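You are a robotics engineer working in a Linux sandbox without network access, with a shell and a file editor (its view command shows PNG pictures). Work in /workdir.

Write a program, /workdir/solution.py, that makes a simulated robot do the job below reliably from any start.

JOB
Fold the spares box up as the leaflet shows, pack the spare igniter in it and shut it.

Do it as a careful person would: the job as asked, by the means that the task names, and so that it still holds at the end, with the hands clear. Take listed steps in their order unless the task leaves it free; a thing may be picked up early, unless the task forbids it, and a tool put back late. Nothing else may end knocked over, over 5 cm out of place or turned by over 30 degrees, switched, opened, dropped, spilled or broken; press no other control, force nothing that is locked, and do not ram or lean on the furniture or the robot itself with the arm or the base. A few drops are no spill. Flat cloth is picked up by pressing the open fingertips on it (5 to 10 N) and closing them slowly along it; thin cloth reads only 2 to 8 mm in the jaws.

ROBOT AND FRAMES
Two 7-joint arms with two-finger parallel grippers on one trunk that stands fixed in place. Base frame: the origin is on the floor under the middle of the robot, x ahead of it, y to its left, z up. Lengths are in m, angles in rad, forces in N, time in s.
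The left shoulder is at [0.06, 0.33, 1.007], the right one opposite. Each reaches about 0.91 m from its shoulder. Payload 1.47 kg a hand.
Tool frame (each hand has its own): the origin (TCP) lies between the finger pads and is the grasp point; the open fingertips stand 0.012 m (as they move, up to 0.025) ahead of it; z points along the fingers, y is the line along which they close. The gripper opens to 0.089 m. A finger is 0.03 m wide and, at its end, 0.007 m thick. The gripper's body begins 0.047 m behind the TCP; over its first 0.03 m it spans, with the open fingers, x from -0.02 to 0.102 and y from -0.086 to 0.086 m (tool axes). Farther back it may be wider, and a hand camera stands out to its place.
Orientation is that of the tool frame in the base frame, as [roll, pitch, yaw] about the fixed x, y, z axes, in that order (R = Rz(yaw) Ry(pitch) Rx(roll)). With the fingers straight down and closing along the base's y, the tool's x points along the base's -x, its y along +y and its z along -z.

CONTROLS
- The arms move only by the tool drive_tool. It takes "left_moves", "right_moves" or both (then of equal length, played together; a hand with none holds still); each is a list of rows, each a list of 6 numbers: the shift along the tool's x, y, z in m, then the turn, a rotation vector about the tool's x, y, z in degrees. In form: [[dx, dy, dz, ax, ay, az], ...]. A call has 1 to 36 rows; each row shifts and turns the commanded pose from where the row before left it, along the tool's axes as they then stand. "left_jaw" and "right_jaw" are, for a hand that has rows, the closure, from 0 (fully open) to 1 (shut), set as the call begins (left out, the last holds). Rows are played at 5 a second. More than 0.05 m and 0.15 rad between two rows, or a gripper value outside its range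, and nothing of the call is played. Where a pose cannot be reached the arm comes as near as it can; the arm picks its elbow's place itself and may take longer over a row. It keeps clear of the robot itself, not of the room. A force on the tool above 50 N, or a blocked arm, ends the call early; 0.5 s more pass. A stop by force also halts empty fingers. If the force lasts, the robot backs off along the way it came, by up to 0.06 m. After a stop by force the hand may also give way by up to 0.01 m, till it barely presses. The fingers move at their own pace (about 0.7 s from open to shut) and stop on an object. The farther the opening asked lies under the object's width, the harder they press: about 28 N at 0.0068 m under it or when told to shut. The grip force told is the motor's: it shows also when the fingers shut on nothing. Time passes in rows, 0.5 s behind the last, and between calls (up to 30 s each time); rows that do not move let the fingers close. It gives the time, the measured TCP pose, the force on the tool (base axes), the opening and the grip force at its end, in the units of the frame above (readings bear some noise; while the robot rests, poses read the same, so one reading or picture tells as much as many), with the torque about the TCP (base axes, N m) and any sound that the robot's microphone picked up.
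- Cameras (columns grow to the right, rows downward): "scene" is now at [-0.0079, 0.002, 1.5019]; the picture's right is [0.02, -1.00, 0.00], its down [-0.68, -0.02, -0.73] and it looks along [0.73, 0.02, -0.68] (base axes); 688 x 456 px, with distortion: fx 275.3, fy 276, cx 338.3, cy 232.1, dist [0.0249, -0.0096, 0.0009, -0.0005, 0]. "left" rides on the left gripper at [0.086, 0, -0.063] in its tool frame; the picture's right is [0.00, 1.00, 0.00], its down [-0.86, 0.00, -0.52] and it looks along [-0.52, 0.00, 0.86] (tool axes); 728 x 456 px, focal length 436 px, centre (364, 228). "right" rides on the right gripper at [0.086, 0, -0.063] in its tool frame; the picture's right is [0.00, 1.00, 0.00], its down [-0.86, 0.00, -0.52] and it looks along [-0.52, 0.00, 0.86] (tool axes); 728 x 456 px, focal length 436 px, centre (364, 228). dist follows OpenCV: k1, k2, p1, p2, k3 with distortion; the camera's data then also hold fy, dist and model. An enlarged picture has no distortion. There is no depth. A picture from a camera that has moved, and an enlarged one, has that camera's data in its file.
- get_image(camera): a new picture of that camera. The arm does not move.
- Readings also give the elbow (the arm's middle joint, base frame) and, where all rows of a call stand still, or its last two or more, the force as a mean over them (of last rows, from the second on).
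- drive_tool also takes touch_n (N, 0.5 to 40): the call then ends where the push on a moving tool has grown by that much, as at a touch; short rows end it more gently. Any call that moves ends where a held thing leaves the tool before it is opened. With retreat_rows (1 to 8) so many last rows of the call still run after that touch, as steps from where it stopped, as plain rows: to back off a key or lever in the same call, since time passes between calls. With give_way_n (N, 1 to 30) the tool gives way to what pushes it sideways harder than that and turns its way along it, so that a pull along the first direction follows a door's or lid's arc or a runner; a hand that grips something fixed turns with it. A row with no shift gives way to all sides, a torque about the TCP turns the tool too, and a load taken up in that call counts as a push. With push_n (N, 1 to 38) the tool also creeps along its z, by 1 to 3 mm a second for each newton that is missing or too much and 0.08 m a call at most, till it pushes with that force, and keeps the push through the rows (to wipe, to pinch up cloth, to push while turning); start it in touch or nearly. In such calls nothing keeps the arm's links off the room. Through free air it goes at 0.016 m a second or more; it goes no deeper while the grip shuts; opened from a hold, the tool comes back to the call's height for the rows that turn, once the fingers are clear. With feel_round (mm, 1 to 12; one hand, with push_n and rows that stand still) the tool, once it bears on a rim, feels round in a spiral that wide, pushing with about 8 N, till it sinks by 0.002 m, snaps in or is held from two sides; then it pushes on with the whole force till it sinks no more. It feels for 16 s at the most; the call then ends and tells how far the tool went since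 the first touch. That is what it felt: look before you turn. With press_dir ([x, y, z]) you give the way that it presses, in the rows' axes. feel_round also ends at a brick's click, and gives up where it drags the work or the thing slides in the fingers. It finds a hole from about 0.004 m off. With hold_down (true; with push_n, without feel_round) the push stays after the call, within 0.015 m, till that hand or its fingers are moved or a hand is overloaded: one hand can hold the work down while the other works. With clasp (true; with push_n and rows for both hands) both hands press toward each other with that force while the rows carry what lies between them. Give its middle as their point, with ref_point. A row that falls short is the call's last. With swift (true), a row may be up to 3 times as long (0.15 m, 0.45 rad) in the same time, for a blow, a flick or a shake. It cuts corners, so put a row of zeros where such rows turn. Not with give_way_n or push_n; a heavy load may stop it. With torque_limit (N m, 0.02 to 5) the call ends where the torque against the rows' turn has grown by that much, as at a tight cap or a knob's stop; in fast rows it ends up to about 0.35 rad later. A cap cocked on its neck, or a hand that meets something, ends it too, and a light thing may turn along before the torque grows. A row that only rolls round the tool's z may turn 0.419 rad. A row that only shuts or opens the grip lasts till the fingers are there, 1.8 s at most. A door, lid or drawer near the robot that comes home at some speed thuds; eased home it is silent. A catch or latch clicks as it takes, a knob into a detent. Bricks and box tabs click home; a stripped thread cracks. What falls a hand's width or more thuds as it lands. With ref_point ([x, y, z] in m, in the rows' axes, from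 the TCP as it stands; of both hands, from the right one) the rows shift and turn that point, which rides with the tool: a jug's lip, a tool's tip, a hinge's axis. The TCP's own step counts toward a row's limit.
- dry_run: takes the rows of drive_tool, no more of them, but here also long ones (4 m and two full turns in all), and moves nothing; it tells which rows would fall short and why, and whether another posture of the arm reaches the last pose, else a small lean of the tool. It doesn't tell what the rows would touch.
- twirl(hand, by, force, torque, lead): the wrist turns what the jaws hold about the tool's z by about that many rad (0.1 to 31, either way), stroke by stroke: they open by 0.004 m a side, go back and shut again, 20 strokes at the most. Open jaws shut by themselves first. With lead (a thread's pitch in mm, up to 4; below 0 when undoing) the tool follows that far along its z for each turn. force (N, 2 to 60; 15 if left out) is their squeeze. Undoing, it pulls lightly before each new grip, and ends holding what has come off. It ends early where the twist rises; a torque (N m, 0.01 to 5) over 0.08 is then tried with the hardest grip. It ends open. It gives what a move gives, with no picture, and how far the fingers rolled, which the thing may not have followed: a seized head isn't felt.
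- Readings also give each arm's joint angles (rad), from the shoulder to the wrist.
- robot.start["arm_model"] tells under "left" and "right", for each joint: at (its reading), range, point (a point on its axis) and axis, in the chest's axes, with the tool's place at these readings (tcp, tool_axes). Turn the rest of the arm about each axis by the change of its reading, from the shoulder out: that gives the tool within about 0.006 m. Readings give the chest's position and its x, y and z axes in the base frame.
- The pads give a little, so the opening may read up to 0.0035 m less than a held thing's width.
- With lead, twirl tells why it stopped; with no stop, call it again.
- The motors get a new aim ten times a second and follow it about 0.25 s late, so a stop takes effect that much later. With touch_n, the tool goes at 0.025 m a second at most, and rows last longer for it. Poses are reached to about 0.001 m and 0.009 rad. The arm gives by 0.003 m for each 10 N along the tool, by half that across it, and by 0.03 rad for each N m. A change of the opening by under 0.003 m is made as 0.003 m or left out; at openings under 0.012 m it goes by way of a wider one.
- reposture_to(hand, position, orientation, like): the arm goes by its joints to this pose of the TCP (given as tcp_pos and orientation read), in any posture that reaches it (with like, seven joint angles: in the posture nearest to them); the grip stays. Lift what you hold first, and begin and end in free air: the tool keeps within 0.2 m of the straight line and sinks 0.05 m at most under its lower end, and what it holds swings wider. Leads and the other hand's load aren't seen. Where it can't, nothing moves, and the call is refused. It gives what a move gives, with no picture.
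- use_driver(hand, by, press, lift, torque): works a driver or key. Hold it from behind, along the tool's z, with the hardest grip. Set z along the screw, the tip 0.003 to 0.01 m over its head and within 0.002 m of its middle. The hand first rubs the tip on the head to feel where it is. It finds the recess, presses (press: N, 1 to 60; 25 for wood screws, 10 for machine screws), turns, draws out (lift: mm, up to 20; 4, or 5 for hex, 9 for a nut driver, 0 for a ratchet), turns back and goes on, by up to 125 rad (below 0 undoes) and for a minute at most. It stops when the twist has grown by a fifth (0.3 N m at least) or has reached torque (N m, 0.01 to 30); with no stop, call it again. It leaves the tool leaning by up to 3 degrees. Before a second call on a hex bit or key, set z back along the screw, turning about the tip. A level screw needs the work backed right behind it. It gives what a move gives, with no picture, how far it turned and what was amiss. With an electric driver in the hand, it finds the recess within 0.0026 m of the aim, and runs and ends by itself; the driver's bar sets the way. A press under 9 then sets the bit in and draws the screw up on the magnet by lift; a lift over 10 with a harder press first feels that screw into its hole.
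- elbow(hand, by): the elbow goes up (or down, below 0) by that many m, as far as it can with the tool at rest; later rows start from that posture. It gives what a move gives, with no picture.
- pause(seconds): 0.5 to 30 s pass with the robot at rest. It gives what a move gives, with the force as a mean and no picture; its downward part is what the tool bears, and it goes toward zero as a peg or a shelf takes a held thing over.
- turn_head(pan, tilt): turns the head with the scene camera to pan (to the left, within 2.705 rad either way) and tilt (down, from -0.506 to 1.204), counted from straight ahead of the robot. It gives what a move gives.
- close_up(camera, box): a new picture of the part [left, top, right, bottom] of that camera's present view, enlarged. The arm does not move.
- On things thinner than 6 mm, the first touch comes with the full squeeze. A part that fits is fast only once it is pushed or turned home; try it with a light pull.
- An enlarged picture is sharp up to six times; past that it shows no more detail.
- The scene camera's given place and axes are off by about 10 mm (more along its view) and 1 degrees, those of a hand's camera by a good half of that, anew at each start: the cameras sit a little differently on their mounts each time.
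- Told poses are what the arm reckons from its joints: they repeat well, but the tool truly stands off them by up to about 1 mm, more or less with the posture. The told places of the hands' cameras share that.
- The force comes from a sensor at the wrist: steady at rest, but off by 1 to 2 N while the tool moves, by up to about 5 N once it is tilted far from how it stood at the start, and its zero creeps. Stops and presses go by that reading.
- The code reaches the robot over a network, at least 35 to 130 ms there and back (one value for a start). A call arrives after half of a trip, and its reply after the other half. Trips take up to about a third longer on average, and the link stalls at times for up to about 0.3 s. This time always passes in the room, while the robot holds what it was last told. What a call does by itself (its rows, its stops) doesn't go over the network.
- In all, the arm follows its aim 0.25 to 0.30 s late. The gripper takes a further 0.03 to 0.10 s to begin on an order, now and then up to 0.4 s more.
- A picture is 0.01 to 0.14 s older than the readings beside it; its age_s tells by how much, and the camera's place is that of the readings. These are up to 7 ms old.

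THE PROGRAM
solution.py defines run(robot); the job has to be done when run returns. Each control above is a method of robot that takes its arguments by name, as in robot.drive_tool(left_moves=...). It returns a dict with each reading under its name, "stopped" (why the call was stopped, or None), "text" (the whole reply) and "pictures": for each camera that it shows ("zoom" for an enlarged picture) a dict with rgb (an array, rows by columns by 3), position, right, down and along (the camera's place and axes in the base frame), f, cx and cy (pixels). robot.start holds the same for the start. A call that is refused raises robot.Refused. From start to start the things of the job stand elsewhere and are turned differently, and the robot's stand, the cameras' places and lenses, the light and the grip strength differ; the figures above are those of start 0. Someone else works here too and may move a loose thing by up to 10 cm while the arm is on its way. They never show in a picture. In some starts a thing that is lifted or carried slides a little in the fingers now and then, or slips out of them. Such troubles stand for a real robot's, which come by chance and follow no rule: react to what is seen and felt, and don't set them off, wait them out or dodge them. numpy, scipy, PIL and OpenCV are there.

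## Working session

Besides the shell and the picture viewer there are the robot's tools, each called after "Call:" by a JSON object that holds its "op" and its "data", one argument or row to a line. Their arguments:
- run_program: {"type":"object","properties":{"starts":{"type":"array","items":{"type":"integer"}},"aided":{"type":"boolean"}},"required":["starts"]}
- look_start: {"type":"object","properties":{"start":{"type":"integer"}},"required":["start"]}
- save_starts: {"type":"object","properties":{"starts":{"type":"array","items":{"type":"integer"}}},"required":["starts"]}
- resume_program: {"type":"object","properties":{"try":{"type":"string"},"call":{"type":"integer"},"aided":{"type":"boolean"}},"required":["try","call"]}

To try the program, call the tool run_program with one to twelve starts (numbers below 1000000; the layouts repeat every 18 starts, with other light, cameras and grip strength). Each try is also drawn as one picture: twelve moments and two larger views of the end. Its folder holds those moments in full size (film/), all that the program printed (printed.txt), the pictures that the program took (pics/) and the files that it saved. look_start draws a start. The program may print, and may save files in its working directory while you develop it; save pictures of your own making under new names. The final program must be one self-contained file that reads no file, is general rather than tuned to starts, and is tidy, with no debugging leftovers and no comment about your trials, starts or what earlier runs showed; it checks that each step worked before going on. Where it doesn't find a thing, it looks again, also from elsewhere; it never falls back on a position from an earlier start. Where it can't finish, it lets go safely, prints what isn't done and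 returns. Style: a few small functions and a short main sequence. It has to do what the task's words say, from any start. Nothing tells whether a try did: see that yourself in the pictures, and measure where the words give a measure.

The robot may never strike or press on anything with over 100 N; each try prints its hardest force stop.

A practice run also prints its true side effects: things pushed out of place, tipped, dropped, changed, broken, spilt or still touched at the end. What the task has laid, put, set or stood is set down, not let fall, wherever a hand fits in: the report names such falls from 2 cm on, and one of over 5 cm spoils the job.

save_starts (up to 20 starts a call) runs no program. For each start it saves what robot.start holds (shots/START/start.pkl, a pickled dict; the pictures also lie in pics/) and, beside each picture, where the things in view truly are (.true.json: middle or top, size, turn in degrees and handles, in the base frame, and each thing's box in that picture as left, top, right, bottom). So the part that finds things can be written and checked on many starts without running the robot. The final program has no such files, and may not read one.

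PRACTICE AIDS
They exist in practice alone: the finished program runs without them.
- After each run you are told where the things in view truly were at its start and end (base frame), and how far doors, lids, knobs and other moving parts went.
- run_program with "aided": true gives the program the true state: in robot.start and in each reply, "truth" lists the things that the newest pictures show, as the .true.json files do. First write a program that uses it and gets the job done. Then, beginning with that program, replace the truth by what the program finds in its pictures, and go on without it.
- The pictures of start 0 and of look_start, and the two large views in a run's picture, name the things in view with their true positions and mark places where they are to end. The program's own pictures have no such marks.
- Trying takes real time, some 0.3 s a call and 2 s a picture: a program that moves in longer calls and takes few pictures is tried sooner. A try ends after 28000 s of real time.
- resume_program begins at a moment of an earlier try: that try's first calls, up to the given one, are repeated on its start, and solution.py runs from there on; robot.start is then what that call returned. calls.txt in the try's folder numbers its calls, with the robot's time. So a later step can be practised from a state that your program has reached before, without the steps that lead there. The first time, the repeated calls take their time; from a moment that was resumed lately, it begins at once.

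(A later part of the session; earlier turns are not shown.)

```bash
cd /workdir && cat dev/lib0.py dev/h.py dev/m0.py
```

```text
import numpy as np, cv2, json
from scipy.spatial.transform import Rotation as Rot
np.set_printoptions(precision=1, suppress=True, linewidth=160)
def pose(p, R):
    T=np.eye(4); T[:3,:3]=R; T[:3,3]=p; return T
def unit(v):
    v=np.asarray(v,float); return v/np.linalg.norm(v)
def axes(z, x=None, y=None):
    z=unit(z)
    if x is not None:
        y=unit(np.cross(z,x))
    else:
        y=unit(np.asarray(y,float)-z*np.dot(y,z))
    return np.c_[np.cross(y,z),y,z]
def between(A,B,s):
    rv=Rot.from_matrix(A[:3,:3].T@B[:3,:3]).as_rotvec()
    return pose(A[:3,3]+s*(B[:3,3]-A[:3,3]), A[:3,:3]@Rot.from_rotvec(s*rv).as_matrix())
def gap(A,B):
    return np.linalg.norm(A[:3,3]-B[:3,3]), Rot.from_matrix(A[:3,:3].T@B[:3,:3]).magnitude()
class Bot:
    def __init__(s, robot):
        s.r=robot; s.last=robot.start; s.cmd={h:s.at(h) for h in('left','right')}
    def at(s,h):
        return pose(s.last[h+'_tcp_pos'], Rot.from_euler('xyz',s.last[h+'_orientation']).as_matrix())
    def force(s,h): return np.array(s.last[h+'_contact_force'])
    def go(s, left=None, right=None, step=0.04, turn=0.12, jaw=None, **kw):
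        ways={h:([w] if isinstance(w,np.ndarray) and w.ndim==2 else list(w)) for h,w in(('left',left),('right',right)) if w is not None}
        n=max(len(w) for w in ways.values())
        cur={h:s.cmd[h] for h in ways}; rows={h:[] for h in ways}; ends={h:[] for h in ways}
        for i in range(n):
            tgt={h:w[min(i,len(w)-1)] for h,w in ways.items()}
            k=max(max(int(np.ceil(max(gap(cur[h],tgt[h])[0]/step,gap(cur[h],tgt[h])[1]/turn)-1e-6)) for h in ways),1)
            for h in ways:
                A=cur[h]; P=A
                for j in range(1,k+1):
                    Q=between(A,tgt[h],j/k); D=np.linalg.inv(P)@Q
                    rows[h].append([float(v) for v in np.r_[D[:3,3],Rot.from_matrix(D[:3,:3]).as_rotvec(degrees=True)]]); ends[h].append(Q); P=Q
                cur[h]=tgt[h]
        N=len(next(iter(rows.values())))
        for a in range(0,N,36):
            args={h+'_moves':rows[h][a:a+36] for h in ways}
            for h,j in (jaw or {}).items(): args[h+'_jaw']=j
            s.last=s.r.drive_tool(**args,**kw)
            for l in s.last['text'].split('\n'):
                if any(k in l for k in('short','ound','click','thud','clear of')): print('   !!',l[:200])
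            if s.last['stopped'] or 'push_n' in kw:
                for h in ways: s.cmd[h]=s.at(h)
                if s.last['stopped']: print('STOP',s.last['stopped']); break
            else:
                for h in ways: s.cmd[h]=ends[h][a:a+36][-1]
        return s.last
    def err(s,h):
        T=s.at(h); C=s.cmd[h]
        return 'd',(T[:3,3]-C[:3,3])*1000,'r',Rot.from_matrix(T[:3,:3]@C[:3,:3].T).as_rotvec(degrees=True),'F',s.force(h)
import builtins
_log=open('log.txt','w')
def print(*a):
    builtins.print(*a,file=_log); _log.flush()
SH={'back wall':'BW','lid':'LID','right back ear':'rbe','left back ear':'lbe','right front ear':'rfe','left front ear':'lfe','right lid wing':'rw','left lid wing':'lw','right side':'RS','left side':'LS','lid flap':'flap','front wall':'FW','wall top':'WT','inner wall':'IW'}
def truth(r): return {t['name'].replace('spares box ',''):t for t in r['truth']}
PREV={}
def ang(r,full=False):
    t=truth(r); b=t.get('spares box',{})
    now={v:round(t[k]['now']) for k,v in SH.items() if k in t}; ch={v:a for v,a in now.items() if abs(a-PREV.get(v,0))>1 or full}; PREV.update(ch)
    return ' '.join(f'{v}={a}' for v,a in ch.items())+f" | {b.get('centre')} {b.get('yaw')} {b.get('tilt')}"+(' SND '+str(r.get('sound')) if 'sound' in r else '')
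def true_box(r):
    t=truth(r); M={'back wall':(0,.0665),'lid':(0,.115),'lid flap':(0,.238),'front wall':(0,-.0665),'wall top':(0,-.115),'inner wall':(0,-.121),'left side':(-.0865,0),'right side':(.0865,0),'spares box':(0,0)}
    ks=[k for k in M if k in t]
    A=np.array([M[k] for k in ks]);B=np.array([t[k].get('pivot',t[k]['centre'])[:2] for k in ks])
    a=(A-A.mean(0))@[1,1j]; b=(B-B.mean(0))@[1,1j]; y=np.angle((b*a.conj()).sum())
    R=Rot.from_euler('z',y).as_matrix()
    return pose(np.r_[B.mean(0)-R[:2,:2]@A.mean(0),0.74],R)
TIP=0.025
def tool(B,p,z,x=None,y=None,tip=TIP):
    R=axes(z,x,y); return B@pose(np.array(p)-tip*R[:,2],R)
def tipof(b,B,h,tip=TIP):
    T=np.linalg.inv(B)@b.at(h); return (T[:3,3]+tip*T[:3,2])*1000
def up(T,d):
    T=T.copy(); T[2,3]+=d; return T
def repost(b,h,T):
    a=Arm(b.r.start['arm_model'][h],np.array(b.r.start['chest position'])); best=None
    for j7 in(-2,0,2):
      for j1 in (0.6,):
        q,e=a.ik(T,[j1,0,0,1.8,0,1.2,j7],pull=np.array([j1,0,0,1.8,0,1.2,0]))
        c=e*1000+np.abs(q[[2,4,6]]).sum()
        if best is None or c<best[0]: best=(c,q)
    b.last=b.r.reposture_to(hand=h,position=T[:3,3].tolist(),orientation=Rot.from_matrix(T[:3,:3]).as_euler('xyz').tolist(),like=best[1].tolist())
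    b.cmd[h]=T; print('repost',h,best[1],b.last[h+'_joint angles'],b.err(h))
from numpy import sin,cos,radians as rad
def pd(b,h,v): return (b.cmd[h][:3,:3].T@unit(v)).tolist()
def proj(pic,p):
    d=np.array(p)-pic['position']; z=d@pic['along']
    return np.array([pic['cx']+pic['f']*(d@pic['right'])/z, pic['cy']+pic.get('fy',pic['f'])*(d@pic['down'])/z]),z
def zoom(b,cam,p,size):
    pic=b.r.get_image(camera=cam)['pictures'][cam]
    (u,v),z=proj(pic,p); w=size/2*pic['f']/z; h=w*456/728
    H,W=pic['rgb'].shape[:2]
    r=b.r.close_up(camera=cam,box=[int(max(u-w,0)),int(max(v-h,0)),int(min(u+w,W)),int(min(v+h,H))]); return r
def campose(eye,at,upv=(0,0,1)):
    al=unit(np.array(at)-eye); ri=unit(np.cross(al,upv)); dn=np.cross(al,ri)
    C=np.c_[[0,1,0],[-0.8563,0,-0.5165],[-0.5165,0,0.8563]]
    R=Rot.from_matrix(np.c_[ri,dn,al]@C.T).as_matrix()
    return pose(np.array(eye)-R@[0.0865,0,-0.063],R)
def mv(T,B,d):
    T=T.copy(); T[:3,3]+=B[:3,:3]@np.array(d,float); return T
def press(b,h,N):
    b.go(**{h:up(b.cmd[h],-0.04)},touch_n=3,step=0.004)
    assert b.last['stopped']
    for i in range(4):
        f=b.force(h)[2]
        if f>0.85*N: break
        b.go(**{h:up(b.cmd[h],-(N-f)*0.00025)},step=0.002); assert not b.last['stopped']
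        print('press',b.force(h),b.err(h)[1])
def press(b,h,N,bias=(0,0,0),tol=0.12):
    b.go(**{h:up(b.cmd[h],-0.04)},touch_n=3,step=0.004)
    assert b.last['stopped']
    want=np.array([0,0,N])-np.array(bias)
    for i in range(6):
        d=want-b.force(h)
        if np.linalg.norm(d)<tol*N: break
        b.go(**{h:mv(b.cmd[h],np.eye(4),-d*[0.0003,0.0003,0.0004])},step=0.003); assert not b.last['stopped']
        print('press',b.force(h),b.err(h)[1])
# ---- motion helpers (dev)
from numpy import tan
HALF=0.0444; OPEN_TIP=0.012; SHUT_TIP=0.025
MODEL=None
class Job:
    def __init__(s,robot):
        s.b=Bot(robot); s.r=robot; s.locate(robot.start)
    def locate(s,r=None):
        if r is None: r=s.b.last
        B=true_box(r)
        if B[0,0]<0: B[:3,0]*=-1
        s.B=B; s.F,s.L=('right','left') if B[1,1]>0 else ('left','right')
        return B
    def P(s,tip,lean=(0,0),cam=(0,1),ahead=SHUT_TIP,pad=None,half=HALF):
        R3=s.B[:3,:3]
        R=axes(R3@[-tan(rad(lean[0])),-tan(rad(lean[1])),-1],x=R3@[cam[0],cam[1],0])
        p=(s.B@np.r_[tip,1])[:3]-ahead*R[:,2]
        if pad is not None: p=p-half*R[:,1]*np.sign(R[:,1]@R3@[pad[0],pad[1],0])
        return pose(p,R)
    def tip(s,h,ahead=SHUT_TIP,pad=None,half=HALF):
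        T=s.b.at(h); p=T[:3,3]+ahead*T[:3,2]
        if pad is not None: p=p+half*T[:3,1]*np.sign(T[:3,1]@s.B[:3,:3]@[pad[0],pad[1],0])
        return (np.linalg.inv(s.B)@np.r_[p,1])[:3]
    def f(s,h): return s.B[:3,:3].T@s.b.force(h)
    def go(s,F=None,L=None,jF=None,jL=None,**kw):
        w={s.F:F,s.L:L}; jaw={h:j for h,j in((s.F,jF),(s.L,jL)) if j is not None}
        for h in jaw:
            if w[h] is None: w[h]=s.b.cmd[h]
        r=s.b.go(left=w['left'],right=w['right'],jaw=jaw,**kw)
        return r
    def sync(s):
        for h in('left','right'): s.b.cmd[h]=s.b.at(h)
    def st(s,*a): print(*a,'| fF',s.f(s.F),'fL',s.f(s.L),'|',ang(s.b.last))
    def wait(s,t): s.b.last=s.r.pause(seconds=t)
    def mark(s,name):
        s.wait(0.5); print('== MARK',name,'t',s.b.last['t'],ang(s.b.last,True))
    def turn_to(s,h,T):
        q=np.array(s.b.last[h+'_joint angles']); a=s.arm(h); A=s.b.cmd[h]
        n=int(max(gap(A,T)[0]/0.05,gap(A,T)[1]/0.2))+1; ok=True
        for k in range(1,n+1):
            q,e=a.ik(between(A,T,k/n),q,n=15)
            ok&=e<0.002 and abs(q[6])<2.9
        if ok and max(abs(q[2]),abs(q[4]))<1.4: s.b.go(**{h:T},step=0.045,turn=0.14)
        else: repost(s.b,h,T)
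    def arm(s,h): return Arm(MODEL[h],np.array(s.b.last['chest position']))
    def above(s,h,T,z):
        p=np.linalg.inv(s.B)@T[:,3]; d=np.zeros(3); d[2]=max(0,z-p[2])
        d[1]=min(0,-0.09-p[1]) if h==s.F else max(0,0.11-p[1])
        return mv(T,s.B,d)
    def leave(s,F=True,L=True,z=0.14):
        w={h:[up(s.b.cmd[h],0)]*2 for h in(s.F,s.L)}
        for h,on in((s.F,F),(s.L,L)):
            if on:
                A=s.above(h,s.b.cmd[h],z); dz=A[2,3]-s.b.cmd[h][2,3]
                w[h]=[up(between(s.b.cmd[h],A,0.3),dz*0.4),A]
        s.go(w[s.F] if F else None,w[s.L] if L else None,step=0.03)
    def hover(s,F=None,L=None,z=0.14):
        s.leave(F is not None,L is not None,z)
        for h,T in((s.F,F),(s.L,L)):
            if T is not None: s.turn_to(h,s.above(h,T,z)); s.b.cmd[h]=s.b.at(h)
    def enter(s,F=None,L=None,jF=None,jL=None,z=0.14):
        s.hover(F,L,z); w={}
        for h,T in((s.F,F),(s.L,L)):
            A=s.b.cmd[h]
            w[h]=None if T is None else [up(between(T,A,0.3),(A[2,3]-T[2,3])*0.4),T]
        s.go(w[s.F],w[s.L],jF,jL,step=0.025)
    def touch(s,h,d=0.02,N=2):
        s.b.go(**{h:up(s.b.cmd[h],-d)},touch_n=N,step=0.002); assert s.b.last['stopped']
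    def hold(s,h,N=22,bias=(0,0,0)):
        s.touch(h); want=np.array([0,0,N])-s.B[:3,:3]@bias
        for i in range(6):
            d=want-s.b.force(h)
            if np.linalg.norm(d)<0.15*N: break
            s.b.go(**{h:mv(s.b.cmd[h],np.eye(4),-d*[0.0003,0.0003,0.00045]+(i==0)*N*0.00015*s.radial(h))},step=0.003); assert not s.b.last['stopped']
        print('hold',i,s.f(h),s.tip(h)*1000)
    def bear(s,h,want,n=5,tol=2.5):
        for i in range(n):
            d=s.f(h)-want
            if np.linalg.norm(d)<tol: break
            s.b.go(**{h:mv(s.b.cmd[h],s.B,np.clip(d*0.00035,-0.005,0.005))})
    def unhold(s,h):
        s.b.go(**{h:up(s.b.at(h),0.012)},step=0.005); s.b.cmd[h]=s.b.at(h)
    def radial(s,h):
        d=s.b.cmd[h][:3,3]-[0.06,0.33 if h=='left' else -0.33,0]; d[2]=0; return -unit(d)
def repost(b,h,T):
    a=Arm(MODEL[h],np.array(b.last['chest position'])); best=None
    for j7 in(-2,0,2):
        q,e=a.ik(T,[0.6,0,0,1.8,0,1.2,j7],pull=np.array([0.6,0,0,1.8,0,1.2,0]))
        c=e*1000+np.abs(q[[2,4,6]]).sum()
        if best is None or c<best[0]: best=(c,q)
    b.last=b.r.reposture_to(hand=h,position=T[:3,3].tolist(),orientation=Rot.from_matrix(T[:3,:3]).as_euler('xyz').tolist(),like=best[1].tolist())
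    b.cmd[h]=T; print('repost',h,np.array(b.last[h+'_joint angles']))
```

```bash
cd /workdir && cat dev/s1.py dev/s2.py dev/s3.py dev/e3.py dev/mk.sh dev/lg.sh
```

```text
def drag(j,x,y):
    B0=j.B.copy(); yaw=np.arctan2(B0[1,0],B0[0,0])
    def poses(z): return j.P([0,-0.09,z],(0,-12),(0,-1)),j.P([0,0.18,z],(0,12),(0,1))
    j.enter(*poses(0.015),1,1,z=0.06)
    j.touch(j.F); j.touch(j.L); zs=[j.tip(h)[2] for h in(j.F,j.L)]
    def pressed(d): return poses(zs[0]-d)[0],poses(zs[1]-d)[1]
    j.go(*pressed(0.004),step=0.002); way=[]
    for u in np.linspace(0,1.2,13)[1:]:
        j.B=pose(B0[:3,3]*(1-u)+u*np.array([x,y,B0[2,3]]),Rot.from_euler('z',-yaw*u).as_matrix()@B0[:3,:3]); way.append(pressed(0.004))
    j.go([w[0] for w in way],[w[1] for w in way],step=0.008,turn=0.05)
    j.go(*pressed(-0.02),step=0.005); j.locate(); j.sync()
def feel_edge(j,h,n,N,floor):
    "push the pad toward the hinge until it bears with N"
    n3=np.r_[n,0]
    for i in range(12):
        f=j.f(h)
        if f@n3>N: return
        j.go(**{'F' if h==j.F else 'L':mv(j.b.cmd[h],j.B,-n3*np.clip((N+1.5-f@n3)*0.0005,0.0008,0.002)+[0,0,floor*np.clip((f[2]-3)*0.00025,-0.0007,0.0007)])})
    print('NO EDGE')
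def pry(j,h,n,r,top,extra=0.003):
    C=j.b.cmd[h]; n3=np.r_[n,0]; way=[]
    for a in rad(np.linspace(0,top,9)[1:]):
        way.append(mv(C,j.B,-n3*(r*(1-cos(a))+min(r*a/0.012,1)*extra)+[0,0,r*sin(a)+0.002]))
    j.b.go(**{h:way},step=0.002)
def side(j,s):
    Y=-0.014; n=(s,0)
    def pad(p,ly=0): return j.P(p,(6*s,ly),(0,-1),OPEN_TIP,n)
    H=j.P([-0.02*s,0.016,0.02],(0,27),(0,1)); F=pad([s*0.145,Y,0.012])
    j.enter(F,H,0,1)
    floor=bool(j.go(up(F,-0.016),touch_n=2,step=0.002)['stopped']); z0=j.tip(j.F,OPEN_TIP,n)[2]; print('z0',z0)
    j.hold(j.L,24,(2*s,0,0))
    j.go(pad([s*0.138,Y,z0-0.0005]),step=0.003)
    feel_edge(j,j.F,n,10 if floor else 6,floor)
    c=j.tip(j.F,OPEN_TIP,n); h0=j.tip(j.L); j.st('contact',c*1000)
    if floor:
        pry(j,j.F,n,0.048,40); j.st('pried',j.tip(j.F,OPEN_TIP,n)*1000)
        j.go([mv(j.b.cmd[j.F],j.B,[s*0.03,0,-0.012]),pad([s*0.14,Y,0.003])],step=0.006); j.st('rest')
    hx=s*c[0]-0.048+s*(j.tip(j.L)-h0)[0]; print('hinge',hx)
    def arc(a):
        A=rad(a); r=np.interp(a,[80,95],[0.048,0.039]); e=np.interp(a,[45,80],[0.0045,0.001]); u=np.interp(a,[50,100],[0,1])
        x=hx+0.0015*sin(A)+r*cos(A)-e; z=0.0015+r*sin(A)-0.0015*cos(A)-np.interp(a,[0,40,80,95],[0.006,0.009,0.009,0])
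        return pad([s*x,Y-0.015*u,z],-14*u)
    for grp in([10,20,30][0:] if floor else [0,10,20,30],[40,50,60],[70,80,95],[110,125,135],[141]):
        j.go([arc(a) for a in grp],step=0.003); j.st(grp[-1])
    for i in range(6):
        if np.linalg.norm(j.f(j.F))>8: break
        j.go(arc(143+2*i)); j.st(143+2*i)
    j.wait(12); j.st('held')
    j.go([arc(a) for a in(135,120,105,90)]+[mv(arc(90),j.B,[s*0.02,0,0.0]),mv(arc(90),j.B,[s*0.02,0,0.03])],step=0.01); j.st('released')
    j.unhold(j.L); j.locate(); j.sync()
def ear(j,s,e):
    "e=-1 front, +1 back"
    push,keep=('F','L') if e<0 else ('L','F'); hp,hk=getattr(j,push),getattr(j,keep)
    def arc(a,out=0,z=0.024):
        A=rad(a); d=np.array([-s*sin(A),e*cos(A)]); n=np.array([s*cos(A),e*sin(A)])
        w=max(0.015*abs(n[1])+0.006*abs(n[0]),0.008*abs(n[1])+0.013*abs(n[0]))
        return j.P(np.r_[np.array([s*0.0885,e*0.063])+0.037*d+(0.0015+w+out)*n,z],(0,15*e),(0,e))
    K=j.P([s*0.0878,-e*0.018,0.016],(5*s,-20*e),(0,-e))
    j.enter(**{keep:up(K,0.05),push:arc(-20,0.008,0.07),'j'+keep:0.65,'j'+push:1})
    j.go(**{keep:K,push:arc(-20,0.008)},step=0.02)
    j.go(**{'j'+keep:1}); j.st('pinched',j.b.last[hk+'_opening'])
    for grp in([0,20,40],[60,80,100],[120,135,148]):
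        j.go(**{push:[arc(a) for a in grp]},step=0.008); j.st('ear',s,grp[-1])
        assert np.linalg.norm(j.f(hp))<8
    j.wait(12)
    j.go(**{push:[arc(a) for a in(130,110,90)]+[arc(75,0.008),arc(75,0.008,0.07)]},step=0.012)
    j.go(**{'j'+keep:0.65}); j.go(**{keep:up(K,0.05)},step=0.02); j.st('free')
    j.locate(); j.sync()
def front_up(j):
    n=(0,-1)
    def pad(p): return j.P(p,(0,-6),(1,0),OPEN_TIP,n)
    H=j.P([0,0.026,0.02],(0,38),(1,0)); F=pad([0,-0.18,0.012])
    j.enter(F,H,0,1)
    j.go(up(F,-0.016),touch_n=2,step=0.002); z0=j.tip(j.F,OPEN_TIP,n)[2]; print('z0',z0)
    j.hold(j.L,22,(0,-2,0))
    j.go(pad([0,-0.171,z0-0.0005]),step=0.003)
    feel_edge(j,j.F,n,8,True)
    c=j.tip(j.F,OPEN_TIP,n); h0=j.tip(j.L); j.st('contact',c*1000)
    pry(j,j.F,n,0.055,55,0.005); j.st('pried',j.tip(j.F,OPEN_TIP,n)*1000)
    j.go([mv(j.b.cmd[j.F],j.B,[0,-0.042,-0.015]),pad([0,-0.176,0.003])],step=0.006); j.st('rest')
    hy=c[1]+0.101+(j.tip(j.L)-h0)[1]; print('hinge',hy)
    def arc(a):
        A=rad(a); r=0.101; e=np.interp(a,[0,30,60],[0.004,0.007,0.007])
        return pad([0,hy-0.0015*sin(A)-r*cos(A)+e,0.0015+r*sin(A)-np.interp(a,[0,20,60],[0.008,0.012,0.02])])
    for grp in([6,13,20],[30,40],[50,60],[70,80]):
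        j.go([arc(a) for a in grp],step=0.004); j.st(grp[-1])
    j.go([arc(a) for a in(60,45)]+[pad([0,-0.19,0.06])],step=0.015); j.st('rest')
    return hy
def jaw_for(w): return float(np.clip(1-w/0.094,0,1))
def tip_at(w): return np.interp(w,[0,0.03,0.05,0.07,0.089],[0.025,0.025,0.023,0.019,0.012])
def roll_over(j,hy):
    def inner(y,z,w,l): return j.P([0.03,y,z],(0,-l),(1,0),tip_at(w),(0,1),w/2)
    w=0.05
    j.go(inner(-0.19,0.1,w,15),step=0.03); j.go(jF=jaw_for(w)); print('opening',j.b.last[j.F+'_opening'])
    j.go(inner(-0.185,0.045,w,15),step=0.02)
    way=[inner(hy-0.085*cos(a)-0.012,0.085*sin(a),w,15) for a in rad([35,50,65,80,90])]
    j.go(way,step=0.008); j.st('up')
    for grp in([75,60],[45,30],[15,0]):
        j.go([inner(hy+0.005+0.038*cos(rad(a))-0.012*sin(rad(a)),0.0515+0.038*sin(rad(a)),w,15) for a in grp],step=0.006); j.st('over',grp[-1])
    def st(w): j.st(w,j.b.last[j.F+'_opening'],j.b.last[j.F+'_grasp_force'],j.tip(j.F)*1000)
    j.go([inner(hy+0.043,0.035,w,8),inner(hy+0.043,0.026,w,0)],step=0.006); st('down')
    w=0.036
    j.go(inner(hy+0.034,0.018,w,0),step=0.006); j.go(jF=jaw_for(w+0.0015)); st('closer')
    j.go(inner(hy+0.032,0.0055,w,0),step=0.004); st('low')
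    j.go(jF=jaw_for(0.028)); j.go(inner(hy+0.024,0.0055,0.027,0),step=0.004); st('low2')
    j.mark('presqueeze')
    j.go(jF=1); j.go(jF=1); st('squeezed'); j.bear(j.L,[0,0,22]); j.bear(j.F,[0,0,0]); st('null')
    for want in([0,6,0],[0,12,0],[0,12,-4],[0,12,-4],[0,15,-6],[0,15,-6]):
        if j.b.last[j.F+'_opening']<0.0095: break
        j.bear(j.F,want,2); st('pull %s'%want)
    j.bear(j.F,[0,0,0]); st('null')
    print(j.b.last['text'][-200:])
    j.go(jF=0.65); j.st('opened')
    j.go(up(j.b.at(j.F),0.07),step=0.02); j.unhold(j.L); j.st('free'); j.locate(); j.sync()
def seat(j):
    T=j.P([0,-0.0635,0.065],(0,0),(1,0)); j.enter(F=T,jF=1); j.touch(j.F); j.st('touch',j.tip(j.F)*1000)
    for N in(8,16,24): j.bear(j.F,[0,0,N],3); j.st('seat',j.tip(j.F)*1000)
    j.wait(12); j.unhold(j.F); j.st('seated'); j.locate()
def tuck(j,o,n,cam,H,top,w=0.0887,late=(0,0),l0=6):
    "fold a lid panel (hinge point o, outward n) with the L hand"
    o=np.array(o,float); n=np.array(n,float); R=0.041; h=j.L
    def pad(d,z,u=0): return j.P(np.r_[o+n*d,z],n*l0+np.array(late)*u,cam,tip_at(w),n,w/2)
    def tip(): p=j.tip(h,tip_at(w),n,w/2); return np.array([(p[:2]-o)@n,p[2]])
    P=pad(R+0.011,0.012)
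    j.enter(H,P,1,jaw_for(w) if w<0.08 else 0)
    floor=bool(j.go(L=up(P,-0.016),touch_n=2,step=0.002)['stopped']); z0=tip()[1]; print('z0',z0)
    j.hold(j.F,22,np.r_[2*n,0])
    j.go(L=pad(R+0.004,z0-0.0005),step=0.003)
    feel_edge(j,h,n,10,floor)
    c=tip(); h0=j.tip(j.F); j.st('contact',c*1000)
    pry(j,h,n,R,42); j.st('pried',tip()*1000)
    j.go(L=[mv(j.b.cmd[h],j.B,np.r_[0.03*n,-0.012]),pad(R+0.006,0.003)],step=0.006); j.st('rest')
    hx=c[0]-R+(j.tip(j.F)-h0)[:2]@n; print('hinge',hx)
    def arc(a):
        A=rad(a); r=np.interp(a,[80,95],[R,R-0.009]); e=np.interp(a,[45,80],[0.0045,0.001]); u=np.interp(a,[50,110],[0,1])
        return pad(hx+0.0015*sin(A)+r*cos(A)-e,0.0015+r*sin(A)-0.0015*cos(A)-np.interp(a,[0,40,80,95],[0.005,0.009,0.009,0]),u)
    for grp in([10,20,30,40,50,60],[70,80,95,110,125],[140,150,top]):
        j.go(L=[arc(a) for a in grp],step=0.003); j.st(grp[-1])
    j.wait(12); j.st('held')
    j.go(L=[arc(a) for a in(150,135,120,105,90)]+[mv(arc(90),j.B,np.r_[0.015*n,0]),mv(arc(90),j.B,np.r_[0.015*n,0.04])],step=0.01); j.st('released')
    j.unhold(j.F); j.locate(); j.sync()
def lid_parts(j,flap=168,wing=160):
    tuck(j,(0.02,0.238),(0,1),(1,0),j.P([-0.02,0.158,0.02],(0,-27),(0,-1)),flap,0.04,(0,17),9); j.mark('flap')
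    for s in(-1,1):
        tuck(j,(s*0.082,0.19),(s,0),(0,1),j.P([-0.015*s,0.155,0.02],(0,-27),(0,-1)),wing,late=(0,14)); j.mark('wing')
def run(robot):
    j=Job(robot)
    seat(j); j.mark('seated')
    lid_parts(j)
    j.leave(); j.mark('lid parts')
    zoom(j.b,'scene',j.B[:3,3]+[0,0.08,0.02],0.5)
#!/bin/bash
cd /workdir; cat dev/lib0.py dev/kin.py dev/h.py dev/clear.py dev/m0.py dev/model.py "$@" > solution.py; python3 -m py_compile solution.py
#!/bin/bash
cd /workdir; d=$(ls -d runs/* | tail -${1:-1}); for x in $d; do echo $x; cat $x/log.txt | sed -e 's/; the commanded pose now lies.*got//' -e 's/the force on the tool changed by as much as was asked/touch/' | grep -v -E "^(left|right)_(torque|elbow|grasp|orient)|chest|head pan"; cat $x/printed.txt | tail -8; done
```

Call:
{"op": "resume_program", "data": {
  "try": "027_start8",
  "call": 182,
  "aided": true
}}

```text
start 8: the program crashed; ended at 377 s after 4 calls; force stops 0; side effects: none; picture: runs/028_start8/film.png
truly, at the start (base frame, m): spares box middle [0.561, 0.11, 0.741], turned 14.0 degrees; spare igniter middle [0.523, -0.232, 0.756], turned -156.0 degrees; spares box inside top [0.56, 0.111, 0.743], turned 14.0 degrees; spares box back wall middle [0.539, 0.198, 0.741], turned to -0.0 degrees (shut 90.0, open 0.0); spares box left back ear middle [0.432, 0.171, 0.741], turned to 0.0 degrees (shut 90.0, open 0.0); spares box lid middle [0.519, 0.281, 0.741], turned to -0.0 degrees (shut 90.0, open 0.0); spares box left lid wing middle [0.421, 0.26, 0.741], turned to 0.0 degrees (shut 90.0, open 0.0); spares box left side middle [0.453, 0.083, 0.741], turned to 0.0 degrees (shut 90.0, open 0.0); spares box lid flap middle [0.499, 0.36, 0.741], turned to 0.0 degrees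 (shut 90.0, open 0.0); spares box right back ear middle [0.646, 0.224, 0.741], turned to 0.0 degrees (shut 90.0, open 0.0); spares box right lid wing middle [0.615, 0.308, 0.741], turned to 0.0 degrees (shut 90.0, open 0.0); spares box right side middle [0.668, 0.136, 0.741], turned to 0.0 degrees (shut 90.0, open 0.0); spares box front wall middle [0.582, 0.022, 0.741], turned to -0.0 degrees (shut 90.0, open 0.0); spares box left front ear middle [0.475, -0.006, 0.741], turned to -0.0 degrees (shut 90.0, open 0.0); spares box wall top middle [0.589, -0.005, 0.741], turned to -0.0 degrees (shut 90.0, open 0.0); spares box inner wall middle [0.595, -0.031, 0.741], turned to 0.0 degrees (shut 90.0, open 0.0)
truly, at the end (base frame, m): spares box middle [0.485, 0.043, 0.741], turned 0.0 degrees; spare igniter middle [0.523, -0.232, 0.756], turned -156.0 degrees; spares box inside top [0.485, 0.045, 0.743], turned 0.0 degrees; spares box wall top middle [0.485, -0.021, 0.79], turned to 79.0 degrees (shut 90.0, open 0.0); spares box inner wall middle [0.485, -0.017, 0.767], turned to 100.0 degrees (shut 90.0, open 0.0); spares box front wall middle [0.486, -0.024, 0.766], turned to 89.5 degrees (shut 90.0, open 0.0); spares box left front ear middle [0.428, -0.021, 0.766], turned to 89.6 degrees (shut 90.0, open 0.0); spares box right front ear middle [0.543, -0.02, 0.766], turned to 89.6 degrees (shut 90.0, open 0.0); spares box left side middle [0.398, 0.043, 0.766], turned to 88.6 degrees (shut 90.0, open 0.0); spares box right side middle [0.572, 0.043, 0.766], turned to 88.7 degrees (shut 90.0, open 0.0); spares box left back ear middle [0.425, 0.107, 0.766], turned to 86.9 degrees (shut 90.0, open 0.0); spares box right back ear middle [0.545, 0.108, 0.766], turned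 to 86.3 degrees (shut 90.0, open 0.0); spares box back wall middle [0.485, 0.134, 0.742], turned to 0.0 degrees (shut 90.0, open 0.0); spares box lid middle [0.484, 0.219, 0.742], turned to -0.0 degrees (shut 90.0, open 0.0); spares box right lid wing middle [0.584, 0.223, 0.742], turned to 0.2 degrees (shut 90.0, open 0.0); spares box left lid wing middle [0.385, 0.222, 0.742], turned to 0.1 degrees (shut 90.0, open 0.0)
truly, parts that move: spares box back wall turns from 90 (shut) to 0 (open) degrees: -0 at the start, -0 to 0.2 on the way, 0 at the end; spares box left back ear turns from 90 (shut) to 0 (open) degrees: 0 at the start, 0 to 86.9 on the way, 86.9 at the end; spares box lid turns from 90 (shut) to 0 (open) degrees: -0 at the start, -0.1 to -0 on the way, -0 at the end; spares box left lid wing turns from 90 (shut) to 0 (open) degrees: 0 at the start, 0 to 0.1 on the way, 0.1 at the end; spares box left side turns from 90 (shut) to 0 (open) degrees: 0 at the start, 0 to 90.5 on the way, 88.6 at the end; spares box lid flap turns from 90 (shut) to 0 (open) degrees: 0 at the start, 0 to 0.1 on the way, 0.1 at the end; spares box right back ear turns from 90 (shut) to 0 (open) degrees: 0 at the start, 0 to 86.4 on the way, 86.3 at the end; spares box right lid wing turns from 90 (shut) to 0 (open) degrees: 0 at the start, 0 to 0.2 on the way, 0.2 at the end
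Traceback (most recent call last):
  File "solution.py", line 412, in run
    seat(j); j.mark('seated')
    ~~~~^^^
  File "solution.py", line 380, in seat
    T=j.P([0,-0.0635,0.065],(0,0),(1,0)); j.enter(F=T,jF=1); j.touch(j.F); j.st('touch',j.tip(j.F)*1000)
                                                             ~~~~~~~^^^^^
  File "solution.py", line 239, in touch
    s.b.go(**{h:up(s.b.cmd[h],-d)},touch_n=N,step=0.002); assert s.b.last['stopped']
                                                                 ~~~~~~~~^^^^^^^^^^^
AssertionError
```

```bash
cd /workdir && dev/lg.sh | cut -c1-200 | grep -v ': touch$'
```

```text
runs/028_start8
    ~~~~^^^
  File "solution.py", line 380, in seat
    T=j.P([0,-0.0635,0.065],(0,0),(1,0)); j.enter(F=T,jF=1); j.touch(j.F); j.st('touch',j.tip(j.F)*1000)
                                                             ~~~~~~~^^^^^
  File "solution.py", line 239, in touch
    s.b.go(**{h:up(s.b.cmd[h],-d)},touch_n=N,step=0.002); assert s.b.last['stopped']
                                                                 ~~~~~~~~^^^^^^^^^^^
AssertionError
```

```bash
cd /workdir && cat runs/028_start8/log.txt; cat runs/028_start8/calls.txt | cut -c1-260 | tail -8; tail -12 runs/027_start8/log.txt | cut -c1-220
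```

```text
179 366.3 s drive_tool
180 367.9 s drive_tool
181 369.8 s drive_tool
182 370.8 s pause
183 372.6 s drive_tool
184 373.4 s drive_tool
185 374.6 s drive_tool
186 377.2 s drive_tool
== MARK presqueeze t 355.3 BW=0 LID=0 rbe=86 lbe=87 rfe=90 lfe=90 rw=0 lw=0 RS=91 LS=90 FW=90 WT=98 IW=58 | [0.487, 0.042, 0.741] 0.0 0
squeezed 0.0244 20.3 [  2.4 -54.    7.4] | fF [ 1.4 -4.7  4.5] fL [-1.2  3.4 20.6] | WT=93 IW=67 | [0.487, 0.042, 0.741] 0.0 0
null 0.0184 15.9 [  2.5 -57.1   7.8] | fF [ 1.6 -1.6 -0.7] fL [-0.7  1.5 22. ] | RS=88 LS=88 WT=78 IW=91 | [0.487, 0.042, 0.741] 0.0 0
pull [0, 6, 0] 0.0092 19.8 [  2.5 -61.7   7.6] | fF [-1.5  0.2 -1. ] fL [-0.6  1.4 22.2] | WT=71 IW=109 | [0.487, 0.042, 0.741] 0.0 0
null 0.0092 19.8 [  2.5 -61.7   7.6] | fF [-1.5  0.2 -1. ] fL [-0.6  1.4 22.2] |  | [0.487, 0.042, 0.741] 0.0 0
joints allow a turn about the tool's z of: [3.142, -4.363]
chest position: [-0.0005, -0.0, 1.0071]
chest axes: [[1.0, 0.0, 0.0004], [0.0, 1.0, 0.0], [-0.0004, 0.0, 1.0]]
head pan, tilt: [-0.19, 0.965]
opened | fF [ 0.1  0.4 -0.3] fL [-0.6  1.3 21.9] | WT=78 IW=101 | [0.487, 0.042, 0.741] 0.0 0
free | fF [ 0.3  0.1 -0.5] fL [0.6 0.2 0.6] |  | [0.485, 0.043, 0.741] 0.0 0
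== MARK front t 370.8 BW=0 LID=0 rbe=86 lbe=87 rfe=90 lfe=90 rw=0 lw=0 RS=89 LS=89 FW=90 WT=79 IW=100 | [0.485, 0.043, 0.741] 0.0 0
```

View /workdir/runs/028_start8/film.png

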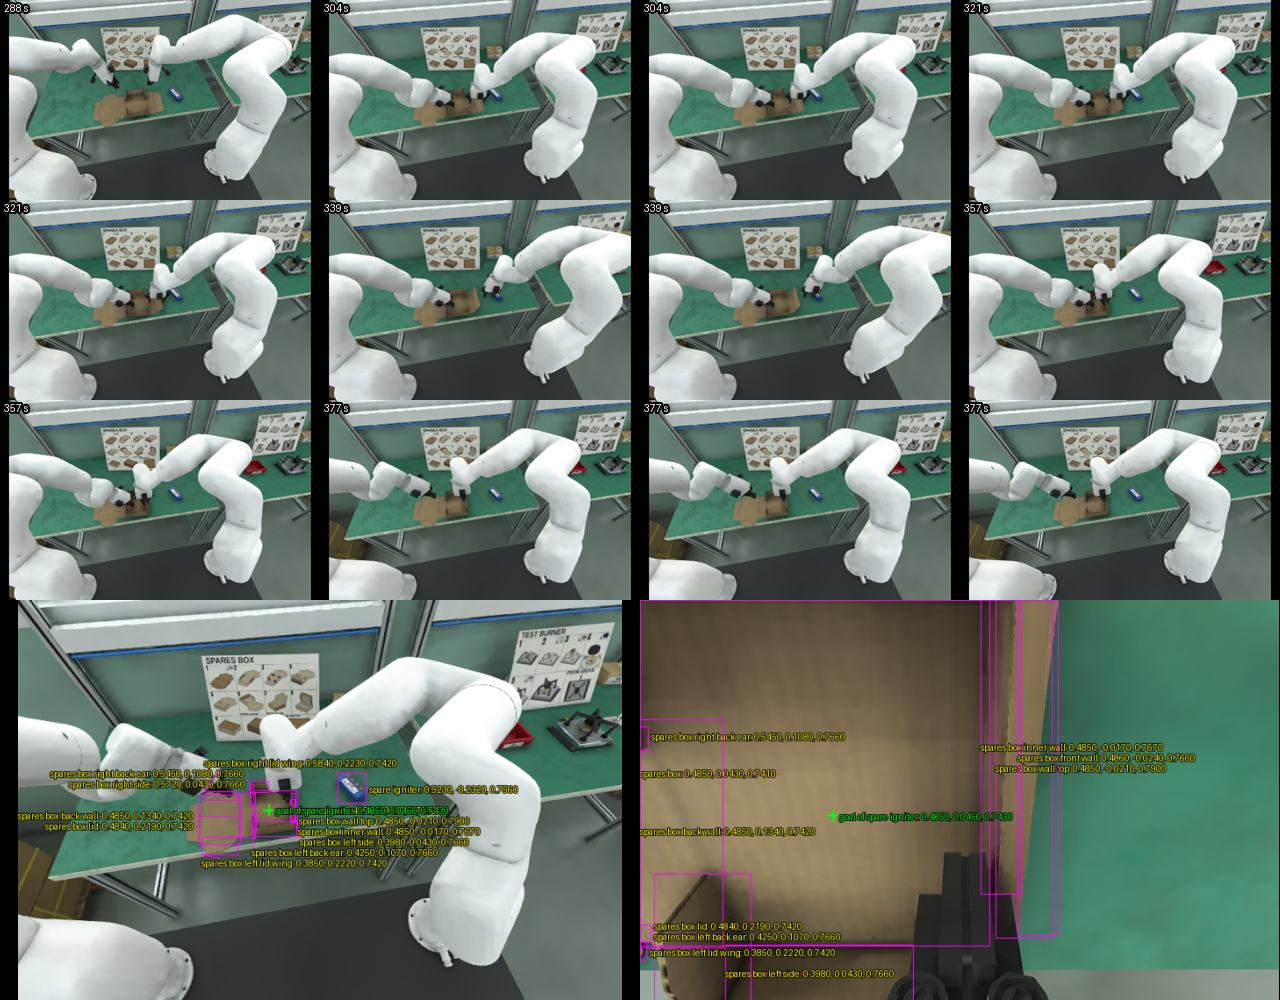

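```bash
cd /workdir && python3 - <<'E'
s=open('dev/h.py').read()
s=s.replace("M={'back wall':(0,.0665),'lid':(0,.115),'lid flap':(0,.238),'front wall':(0,-.0665),'wall top':(0,-.115),'inner wall':(0,-.121),'left side':(-.0865,0),'right side':(.0865,0),'spares box':(0,0)}",
"M={'back wall':(0,.0665),'front wall':(0,-.0665),'left side':(-.0865,0),'right side':(.0865,0),'spares box':(0,0)}\n    if abs(t.get('back wall',{}).get('now',9))<3 and abs(t.get('lid',{}).get('now',9))<3: M.update({'lid':(0,.115),'lid flap':(0,.238)})")
open('dev/h.py','w').write(s)
E
dev/mk.sh dev/s1.py dev/s2.py dev/s3.py dev/e3.py
```

```text
(no output)
```

Call:
{"op": "resume_program", "data": {
  "try": "027_start8",
  "call": 182,
  "aided": true
}}

```text
start 8: the program ran to its end; ended at 584 s after 102 calls; force stops 0; side effects: none; picture: runs/029_start8/film.png
truly, at the start (base frame, m): spares box middle [0.561, 0.11, 0.741], turned 14.0 degrees; spare igniter middle [0.523, -0.232, 0.756], turned -156.0 degrees; spares box inside top [0.56, 0.111, 0.743], turned 14.0 degrees; spares box back wall middle [0.539, 0.198, 0.741], turned to -0.0 degrees (shut 90.0, open 0.0); spares box left back ear middle [0.432, 0.171, 0.741], turned to 0.0 degrees (shut 90.0, open 0.0); spares box lid middle [0.519, 0.281, 0.741], turned to -0.0 degrees (shut 90.0, open 0.0); spares box left lid wing middle [0.421, 0.26, 0.741], turned to 0.0 degrees (shut 90.0, open 0.0); spares box left side middle [0.453, 0.083, 0.741], turned to 0.0 degrees (shut 90.0, open 0.0); spares box lid flap middle [0.499, 0.36, 0.741], turned to 0.0 degrees (shut 90.0, open 0.0); spares box right back ear middle [0.646, 0.224, 0.741], turned to 0.0 degrees (shut 90.0, open 0.0); spares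 box right lid wing middle [0.615, 0.308, 0.741], turned to 0.0 degrees (shut 90.0, open 0.0); spares box right side middle [0.668, 0.136, 0.741], turned to 0.0 degrees (shut 90.0, open 0.0); spares box front wall middle [0.582, 0.022, 0.741], turned to -0.0 degrees (shut 90.0, open 0.0); spares box left front ear middle [0.475, -0.006, 0.741], turned to -0.0 degrees (shut 90.0, open 0.0); spares box wall top middle [0.589, -0.005, 0.741], turned to -0.0 degrees (shut 90.0, open 0.0); spares box inner wall middle [0.595, -0.031, 0.741], turned to 0.0 degrees (shut 90.0, open 0.0)
truly, at the end (base frame, m): spares box middle [0.483, 0.04, 0.742], turned 0.0 degrees; spare igniter middle [0.523, -0.232, 0.756], turned -156.0 degrees; spares box inside top [0.483, 0.041, 0.743], turned 0.0 degrees; spares box wall top middle [0.483, -0.024, 0.79], turned to 87.0 degrees (shut 90.0, open 0.0); spares box front wall middle [0.483, -0.027, 0.766], turned to 89.4 degrees (shut 90.0, open 0.0); spares box inner wall middle [0.483, -0.02, 0.766], turned to 92.2 degrees (shut 90.0, open 0.0); spares box right lid wing middle [0.563, 0.218, 0.759], turned to 98.7 degrees (shut 90.0, open 0.0); spares box left front ear middle [0.425, -0.024, 0.766], turned to 89.6 degrees (shut 90.0, open 0.0); spares box lid flap middle [0.484, 0.273, 0.761], turned to 102.4 degrees (shut 90.0, open 0.0); spares box lid middle [0.484, 0.216, 0.741], turned to 0.0 degrees (shut 90.0, open 0.0); spares box left side middle [0.396, 0.04, 0.766], turned to 89.0 degrees (shut 90.0, open 0.0); spares box right back ear middle [0.543, 0.104, 0.766], turned to 86.2 degrees (shut 90.0, open 0.0); spares box right side middle [0.57, 0.039, 0.766], turned to 89.0 degrees (shut 90.0, open 0.0); spares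 box back wall middle [0.483, 0.13, 0.742], turned to -0.0 degrees (shut 90.0, open 0.0); spares box left lid wing middle [0.404, 0.219, 0.759], turned to 96.5 degrees (shut 90.0, open 0.0); spares box left back ear middle [0.423, 0.105, 0.766], turned to 86.7 degrees (shut 90.0, open 0.0)
truly, parts that move: spares box back wall turns from 90 (shut) to 0 (open) degrees: -0 at the start, -0.1 to -0 on the way, -0 at the end; spares box left back ear turns from 90 (shut) to 0 (open) degrees: 0 at the start, 0 to 86.9 on the way, 86.7 at the end; spares box lid turns from 90 (shut) to 0 (open) degrees: -0 at the start, -0 to 0.1 on the way, 0 at the end; spares box left lid wing turns from 90 (shut) to 0 (open) degrees: 0 at the start, 0 to 161.2 on the way, 96.5 at the end; spares box left side turns from 90 (shut) to 0 (open) degrees: 0 at the start, 0 to 89.1 on the way, 89 at the end; spares box lid flap turns from 90 (shut) to 0 (open) degrees: 0 at the start, 0 to 170.6 on the way, 102.4 at the end; spares box right back ear turns from 90 (shut) to 0 (open) degrees: 0 at the start, 0 to 86.3 on the way, 86.2 at the end; spares box right lid wing turns from 90 (shut) to 0 (open) degrees: 0 at the start, 0 to 164.6 on the way, 98.7 at the end
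```

```bash
cd /workdir && dev/lg.sh | cut -c1-200 | grep -v ': touch$'
```

```text
runs/029_start8
touch [ -0.7 -64.4  51.4] | fF [ 0.3 -0.   0.2] fL [0.3 0.1 0.2] | rbe=86 lbe=87 lfe=90 RS=89 LS=89 FW=90 WT=80 IW=99 | [0.485, 0.043, 0.741] 0.0 0
   !! heard: click, click
seat [ -0.3 -64.   50.9] | fF [-0.7 -0.4  6.2] fL [0.4 0.1 0.3] |  | [0.485, 0.043, 0.741] 0.0 0
seat [ -0.1 -62.7  50.6] | fF [ 0.2 -0.3 12.7] fL [0.6 0.3 0.2] |  | [0.485, 0.043, 0.741] 0.0 0
seat [ -0.1 -62.6  50.1] | fF [-1.2 -0.3 21.7] fL [0.4 0.4 0.2] | WT=86 IW=93 | [0.486, 0.043, 0.741] 0.0 0
seated | fF [ 0.4  0.4 -0.1] fL [0.5 0.2 0.3] |  | [0.484, 0.043, 0.742] 0.0 0
== MARK seated t 399.9 BW=0 LID=0 rbe=86 lbe=87 lfe=90 rw=0 lw=0 RS=89 LS=89 flap=0 FW=89 WT=87 IW=92 | [0.484, 0.043, 0.742] 0.0 0
z0 0.0007906108651952737
hold 4 [-1.3 -3.5 20.4] [-18.9 157.9   8.8]
contact [39.2  0.9] | fF [-1.4 -3.6 20.2] fL [-0.9 11.1  3.3] |  | [0.485, 0.043, 0.742] 0.0 0
pried [24.2 31. ] | fF [-1.4 -4.5 20.8] fL [0.1 8.8 4. ] | flap=50 | [0.484, 0.042, 0.742] 0.0 0
rest | fF [-1.8 -4.4 20.8] fL [0.4 0.4 0.2] | flap=21 | [0.484, 0.042, 0.742] 0.0 0
hinge -0.002355379466498518
60 | fF [-1.6 -4.3 20.6] fL [-0.4  3.1 -1.4] | flap=63 | [0.484, 0.042, 0.742] 0.0 0
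125 | fF [-1.6 -4.4 20.6] fL [0.1 3.9 0.1] | flap=126 | [0.484, 0.042, 0.742] 0.0 0
168 | fF [-1.4 -4.1 20.4] fL [1.8 1.9 2.7] | flap=169 | [0.484, 0.042, 0.742] 0.0 0
held | fF [-1.4 -3.9 20.5] fL [1.3 0.5 2.4] | flap=171 | [0.484, 0.042, 0.742] 0.0 0
released | fF [-1.  -3.7 19.9] fL [0.2 0.7 0.2] | flap=102 | [0.484, 0.042, 0.742] 0.0 0
== MARK flap t 459.7 BW=0 LID=0 rbe=86 lbe=87 lfe=90 rw=0 lw=0 RS=89 LS=89 flap=102 FW=89 WT=87 IW=92 | [0.483, 0.042, 0.742] 0.0 0
z0 -0.002474367189050808
hold 4 [-0.2 -1.1 19.8] [ 15.3 155.2   8.6]
contact [36.2 -2.4] | fF [ 2.9 -0.1 18.2] fL [-10.7   1.8   2.3] |  | [0.484, 0.042, 0.742] -1.0 0
pried [20.4 27.7] | fF [ 5.1  0.2 17.3] fL [-7.9  2.6  3.3] | lw=50 | [0.485, 0.042, 0.742] -1.0 0
rest | fF [ 4.8  0.1 17.3] fL [ 0.1  0.6 -0.1] | lw=22 | [0.485, 0.042, 0.742] -1.0 0
hinge -0.006885323859417432
60 | fF [ 4.7 -0.1 17.6] fL [-2.3  1.2 -2.5] | lw=64 | [0.485, 0.042, 0.742] -1.0 0
125 | fF [ 4.6  0.1 17.5] fL [-3.3  0.3  0.1] | lw=126 | [0.485, 0.042, 0.742] -1.0 0
160 | fF [ 4.5 -0.1 17.8] fL [-1.6  0.8  2.1] | lw=161 | [0.485, 0.042, 0.742] -1.0 0
held | fF [ 4.5 -0.4 17.7] fL [0.5 0.8 2.6] |  | [0.485, 0.042, 0.742] -1.0 0
released | fF [ 4.3 -0.1 17.5] fL [ 0.4  0.8 -0.3] | lw=97 | [0.485, 0.042, 0.742] -1.0 0
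== MARK wing t 522.1 BW=0 LID=0 rbe=86 lbe=87 lfe=90 rw=0 lw=96 RS=89 LS=89 flap=102 FW=89 WT=87 IW=92 | [0.482, 0.041, 0.742] -1.0 0
z0 0.0005398482737050125
hold 4 [-3.  -1.3 20.8] [-16.5 155.8   8.7]
contact [39.2  0.8] | fF [-3.1 -1.5 21. ] fL [10.2  0.7  0.3] |  | [0.482, 0.041, 0.742] -1.0 0
pried [24.2 30.2] | fF [-4.3 -1.3 20.8] fL [7.1 1.9 2.2] | rw=48 | [0.483, 0.042, 0.742] 0.0 0
rest | fF [-4.  -1.3 21.2] fL [ 0.4  1.1 -0.2] | rw=21 | [0.483, 0.042, 0.742] 0.0 0
hinge -0.0027808524634157575
60 | fF [-4.1 -1.4 21.1] fL [ 2.3  0.8 -1.7] | rw=63 | [0.483, 0.042, 0.742] 0.0 0
125 | fF [-3.9 -1.2 20.9] fL [2.2 0.8 2.8] | rw=126 | [0.483, 0.042, 0.742] 0.0 0
160 | fF [-3.7 -1.2 20.8] fL [3.  0.  2.4] | rw=163 | [0.483, 0.042, 0.742] 0.0 0
held | fF [-3.5 -1.2 20.9] fL [2.6 0.3 2. ] | rw=165 | [0.483, 0.042, 0.742] 0.0 0
released | fF [-3.5 -0.9 20.8] fL [0.2 1.  0. ] | rw=99 | [0.483, 0.042, 0.742] 0.0 0
== MARK wing t 580.3 BW=0 LID=0 rbe=86 lbe=87 lfe=90 rw=99 lw=96 RS=89 LS=89 flap=102 FW=89 WT=87 IW=92 | [0.483, 0.04, 0.742] 0.0 0
== MARK lid parts t 583.9 BW=0 LID=0 rbe=86 lbe=87 lfe=90 rw=99 lw=96 RS=89 LS=89 flap=102 FW=89 WT=87 IW=92 | [0.483, 0.04, 0.742] 0.0 0
```

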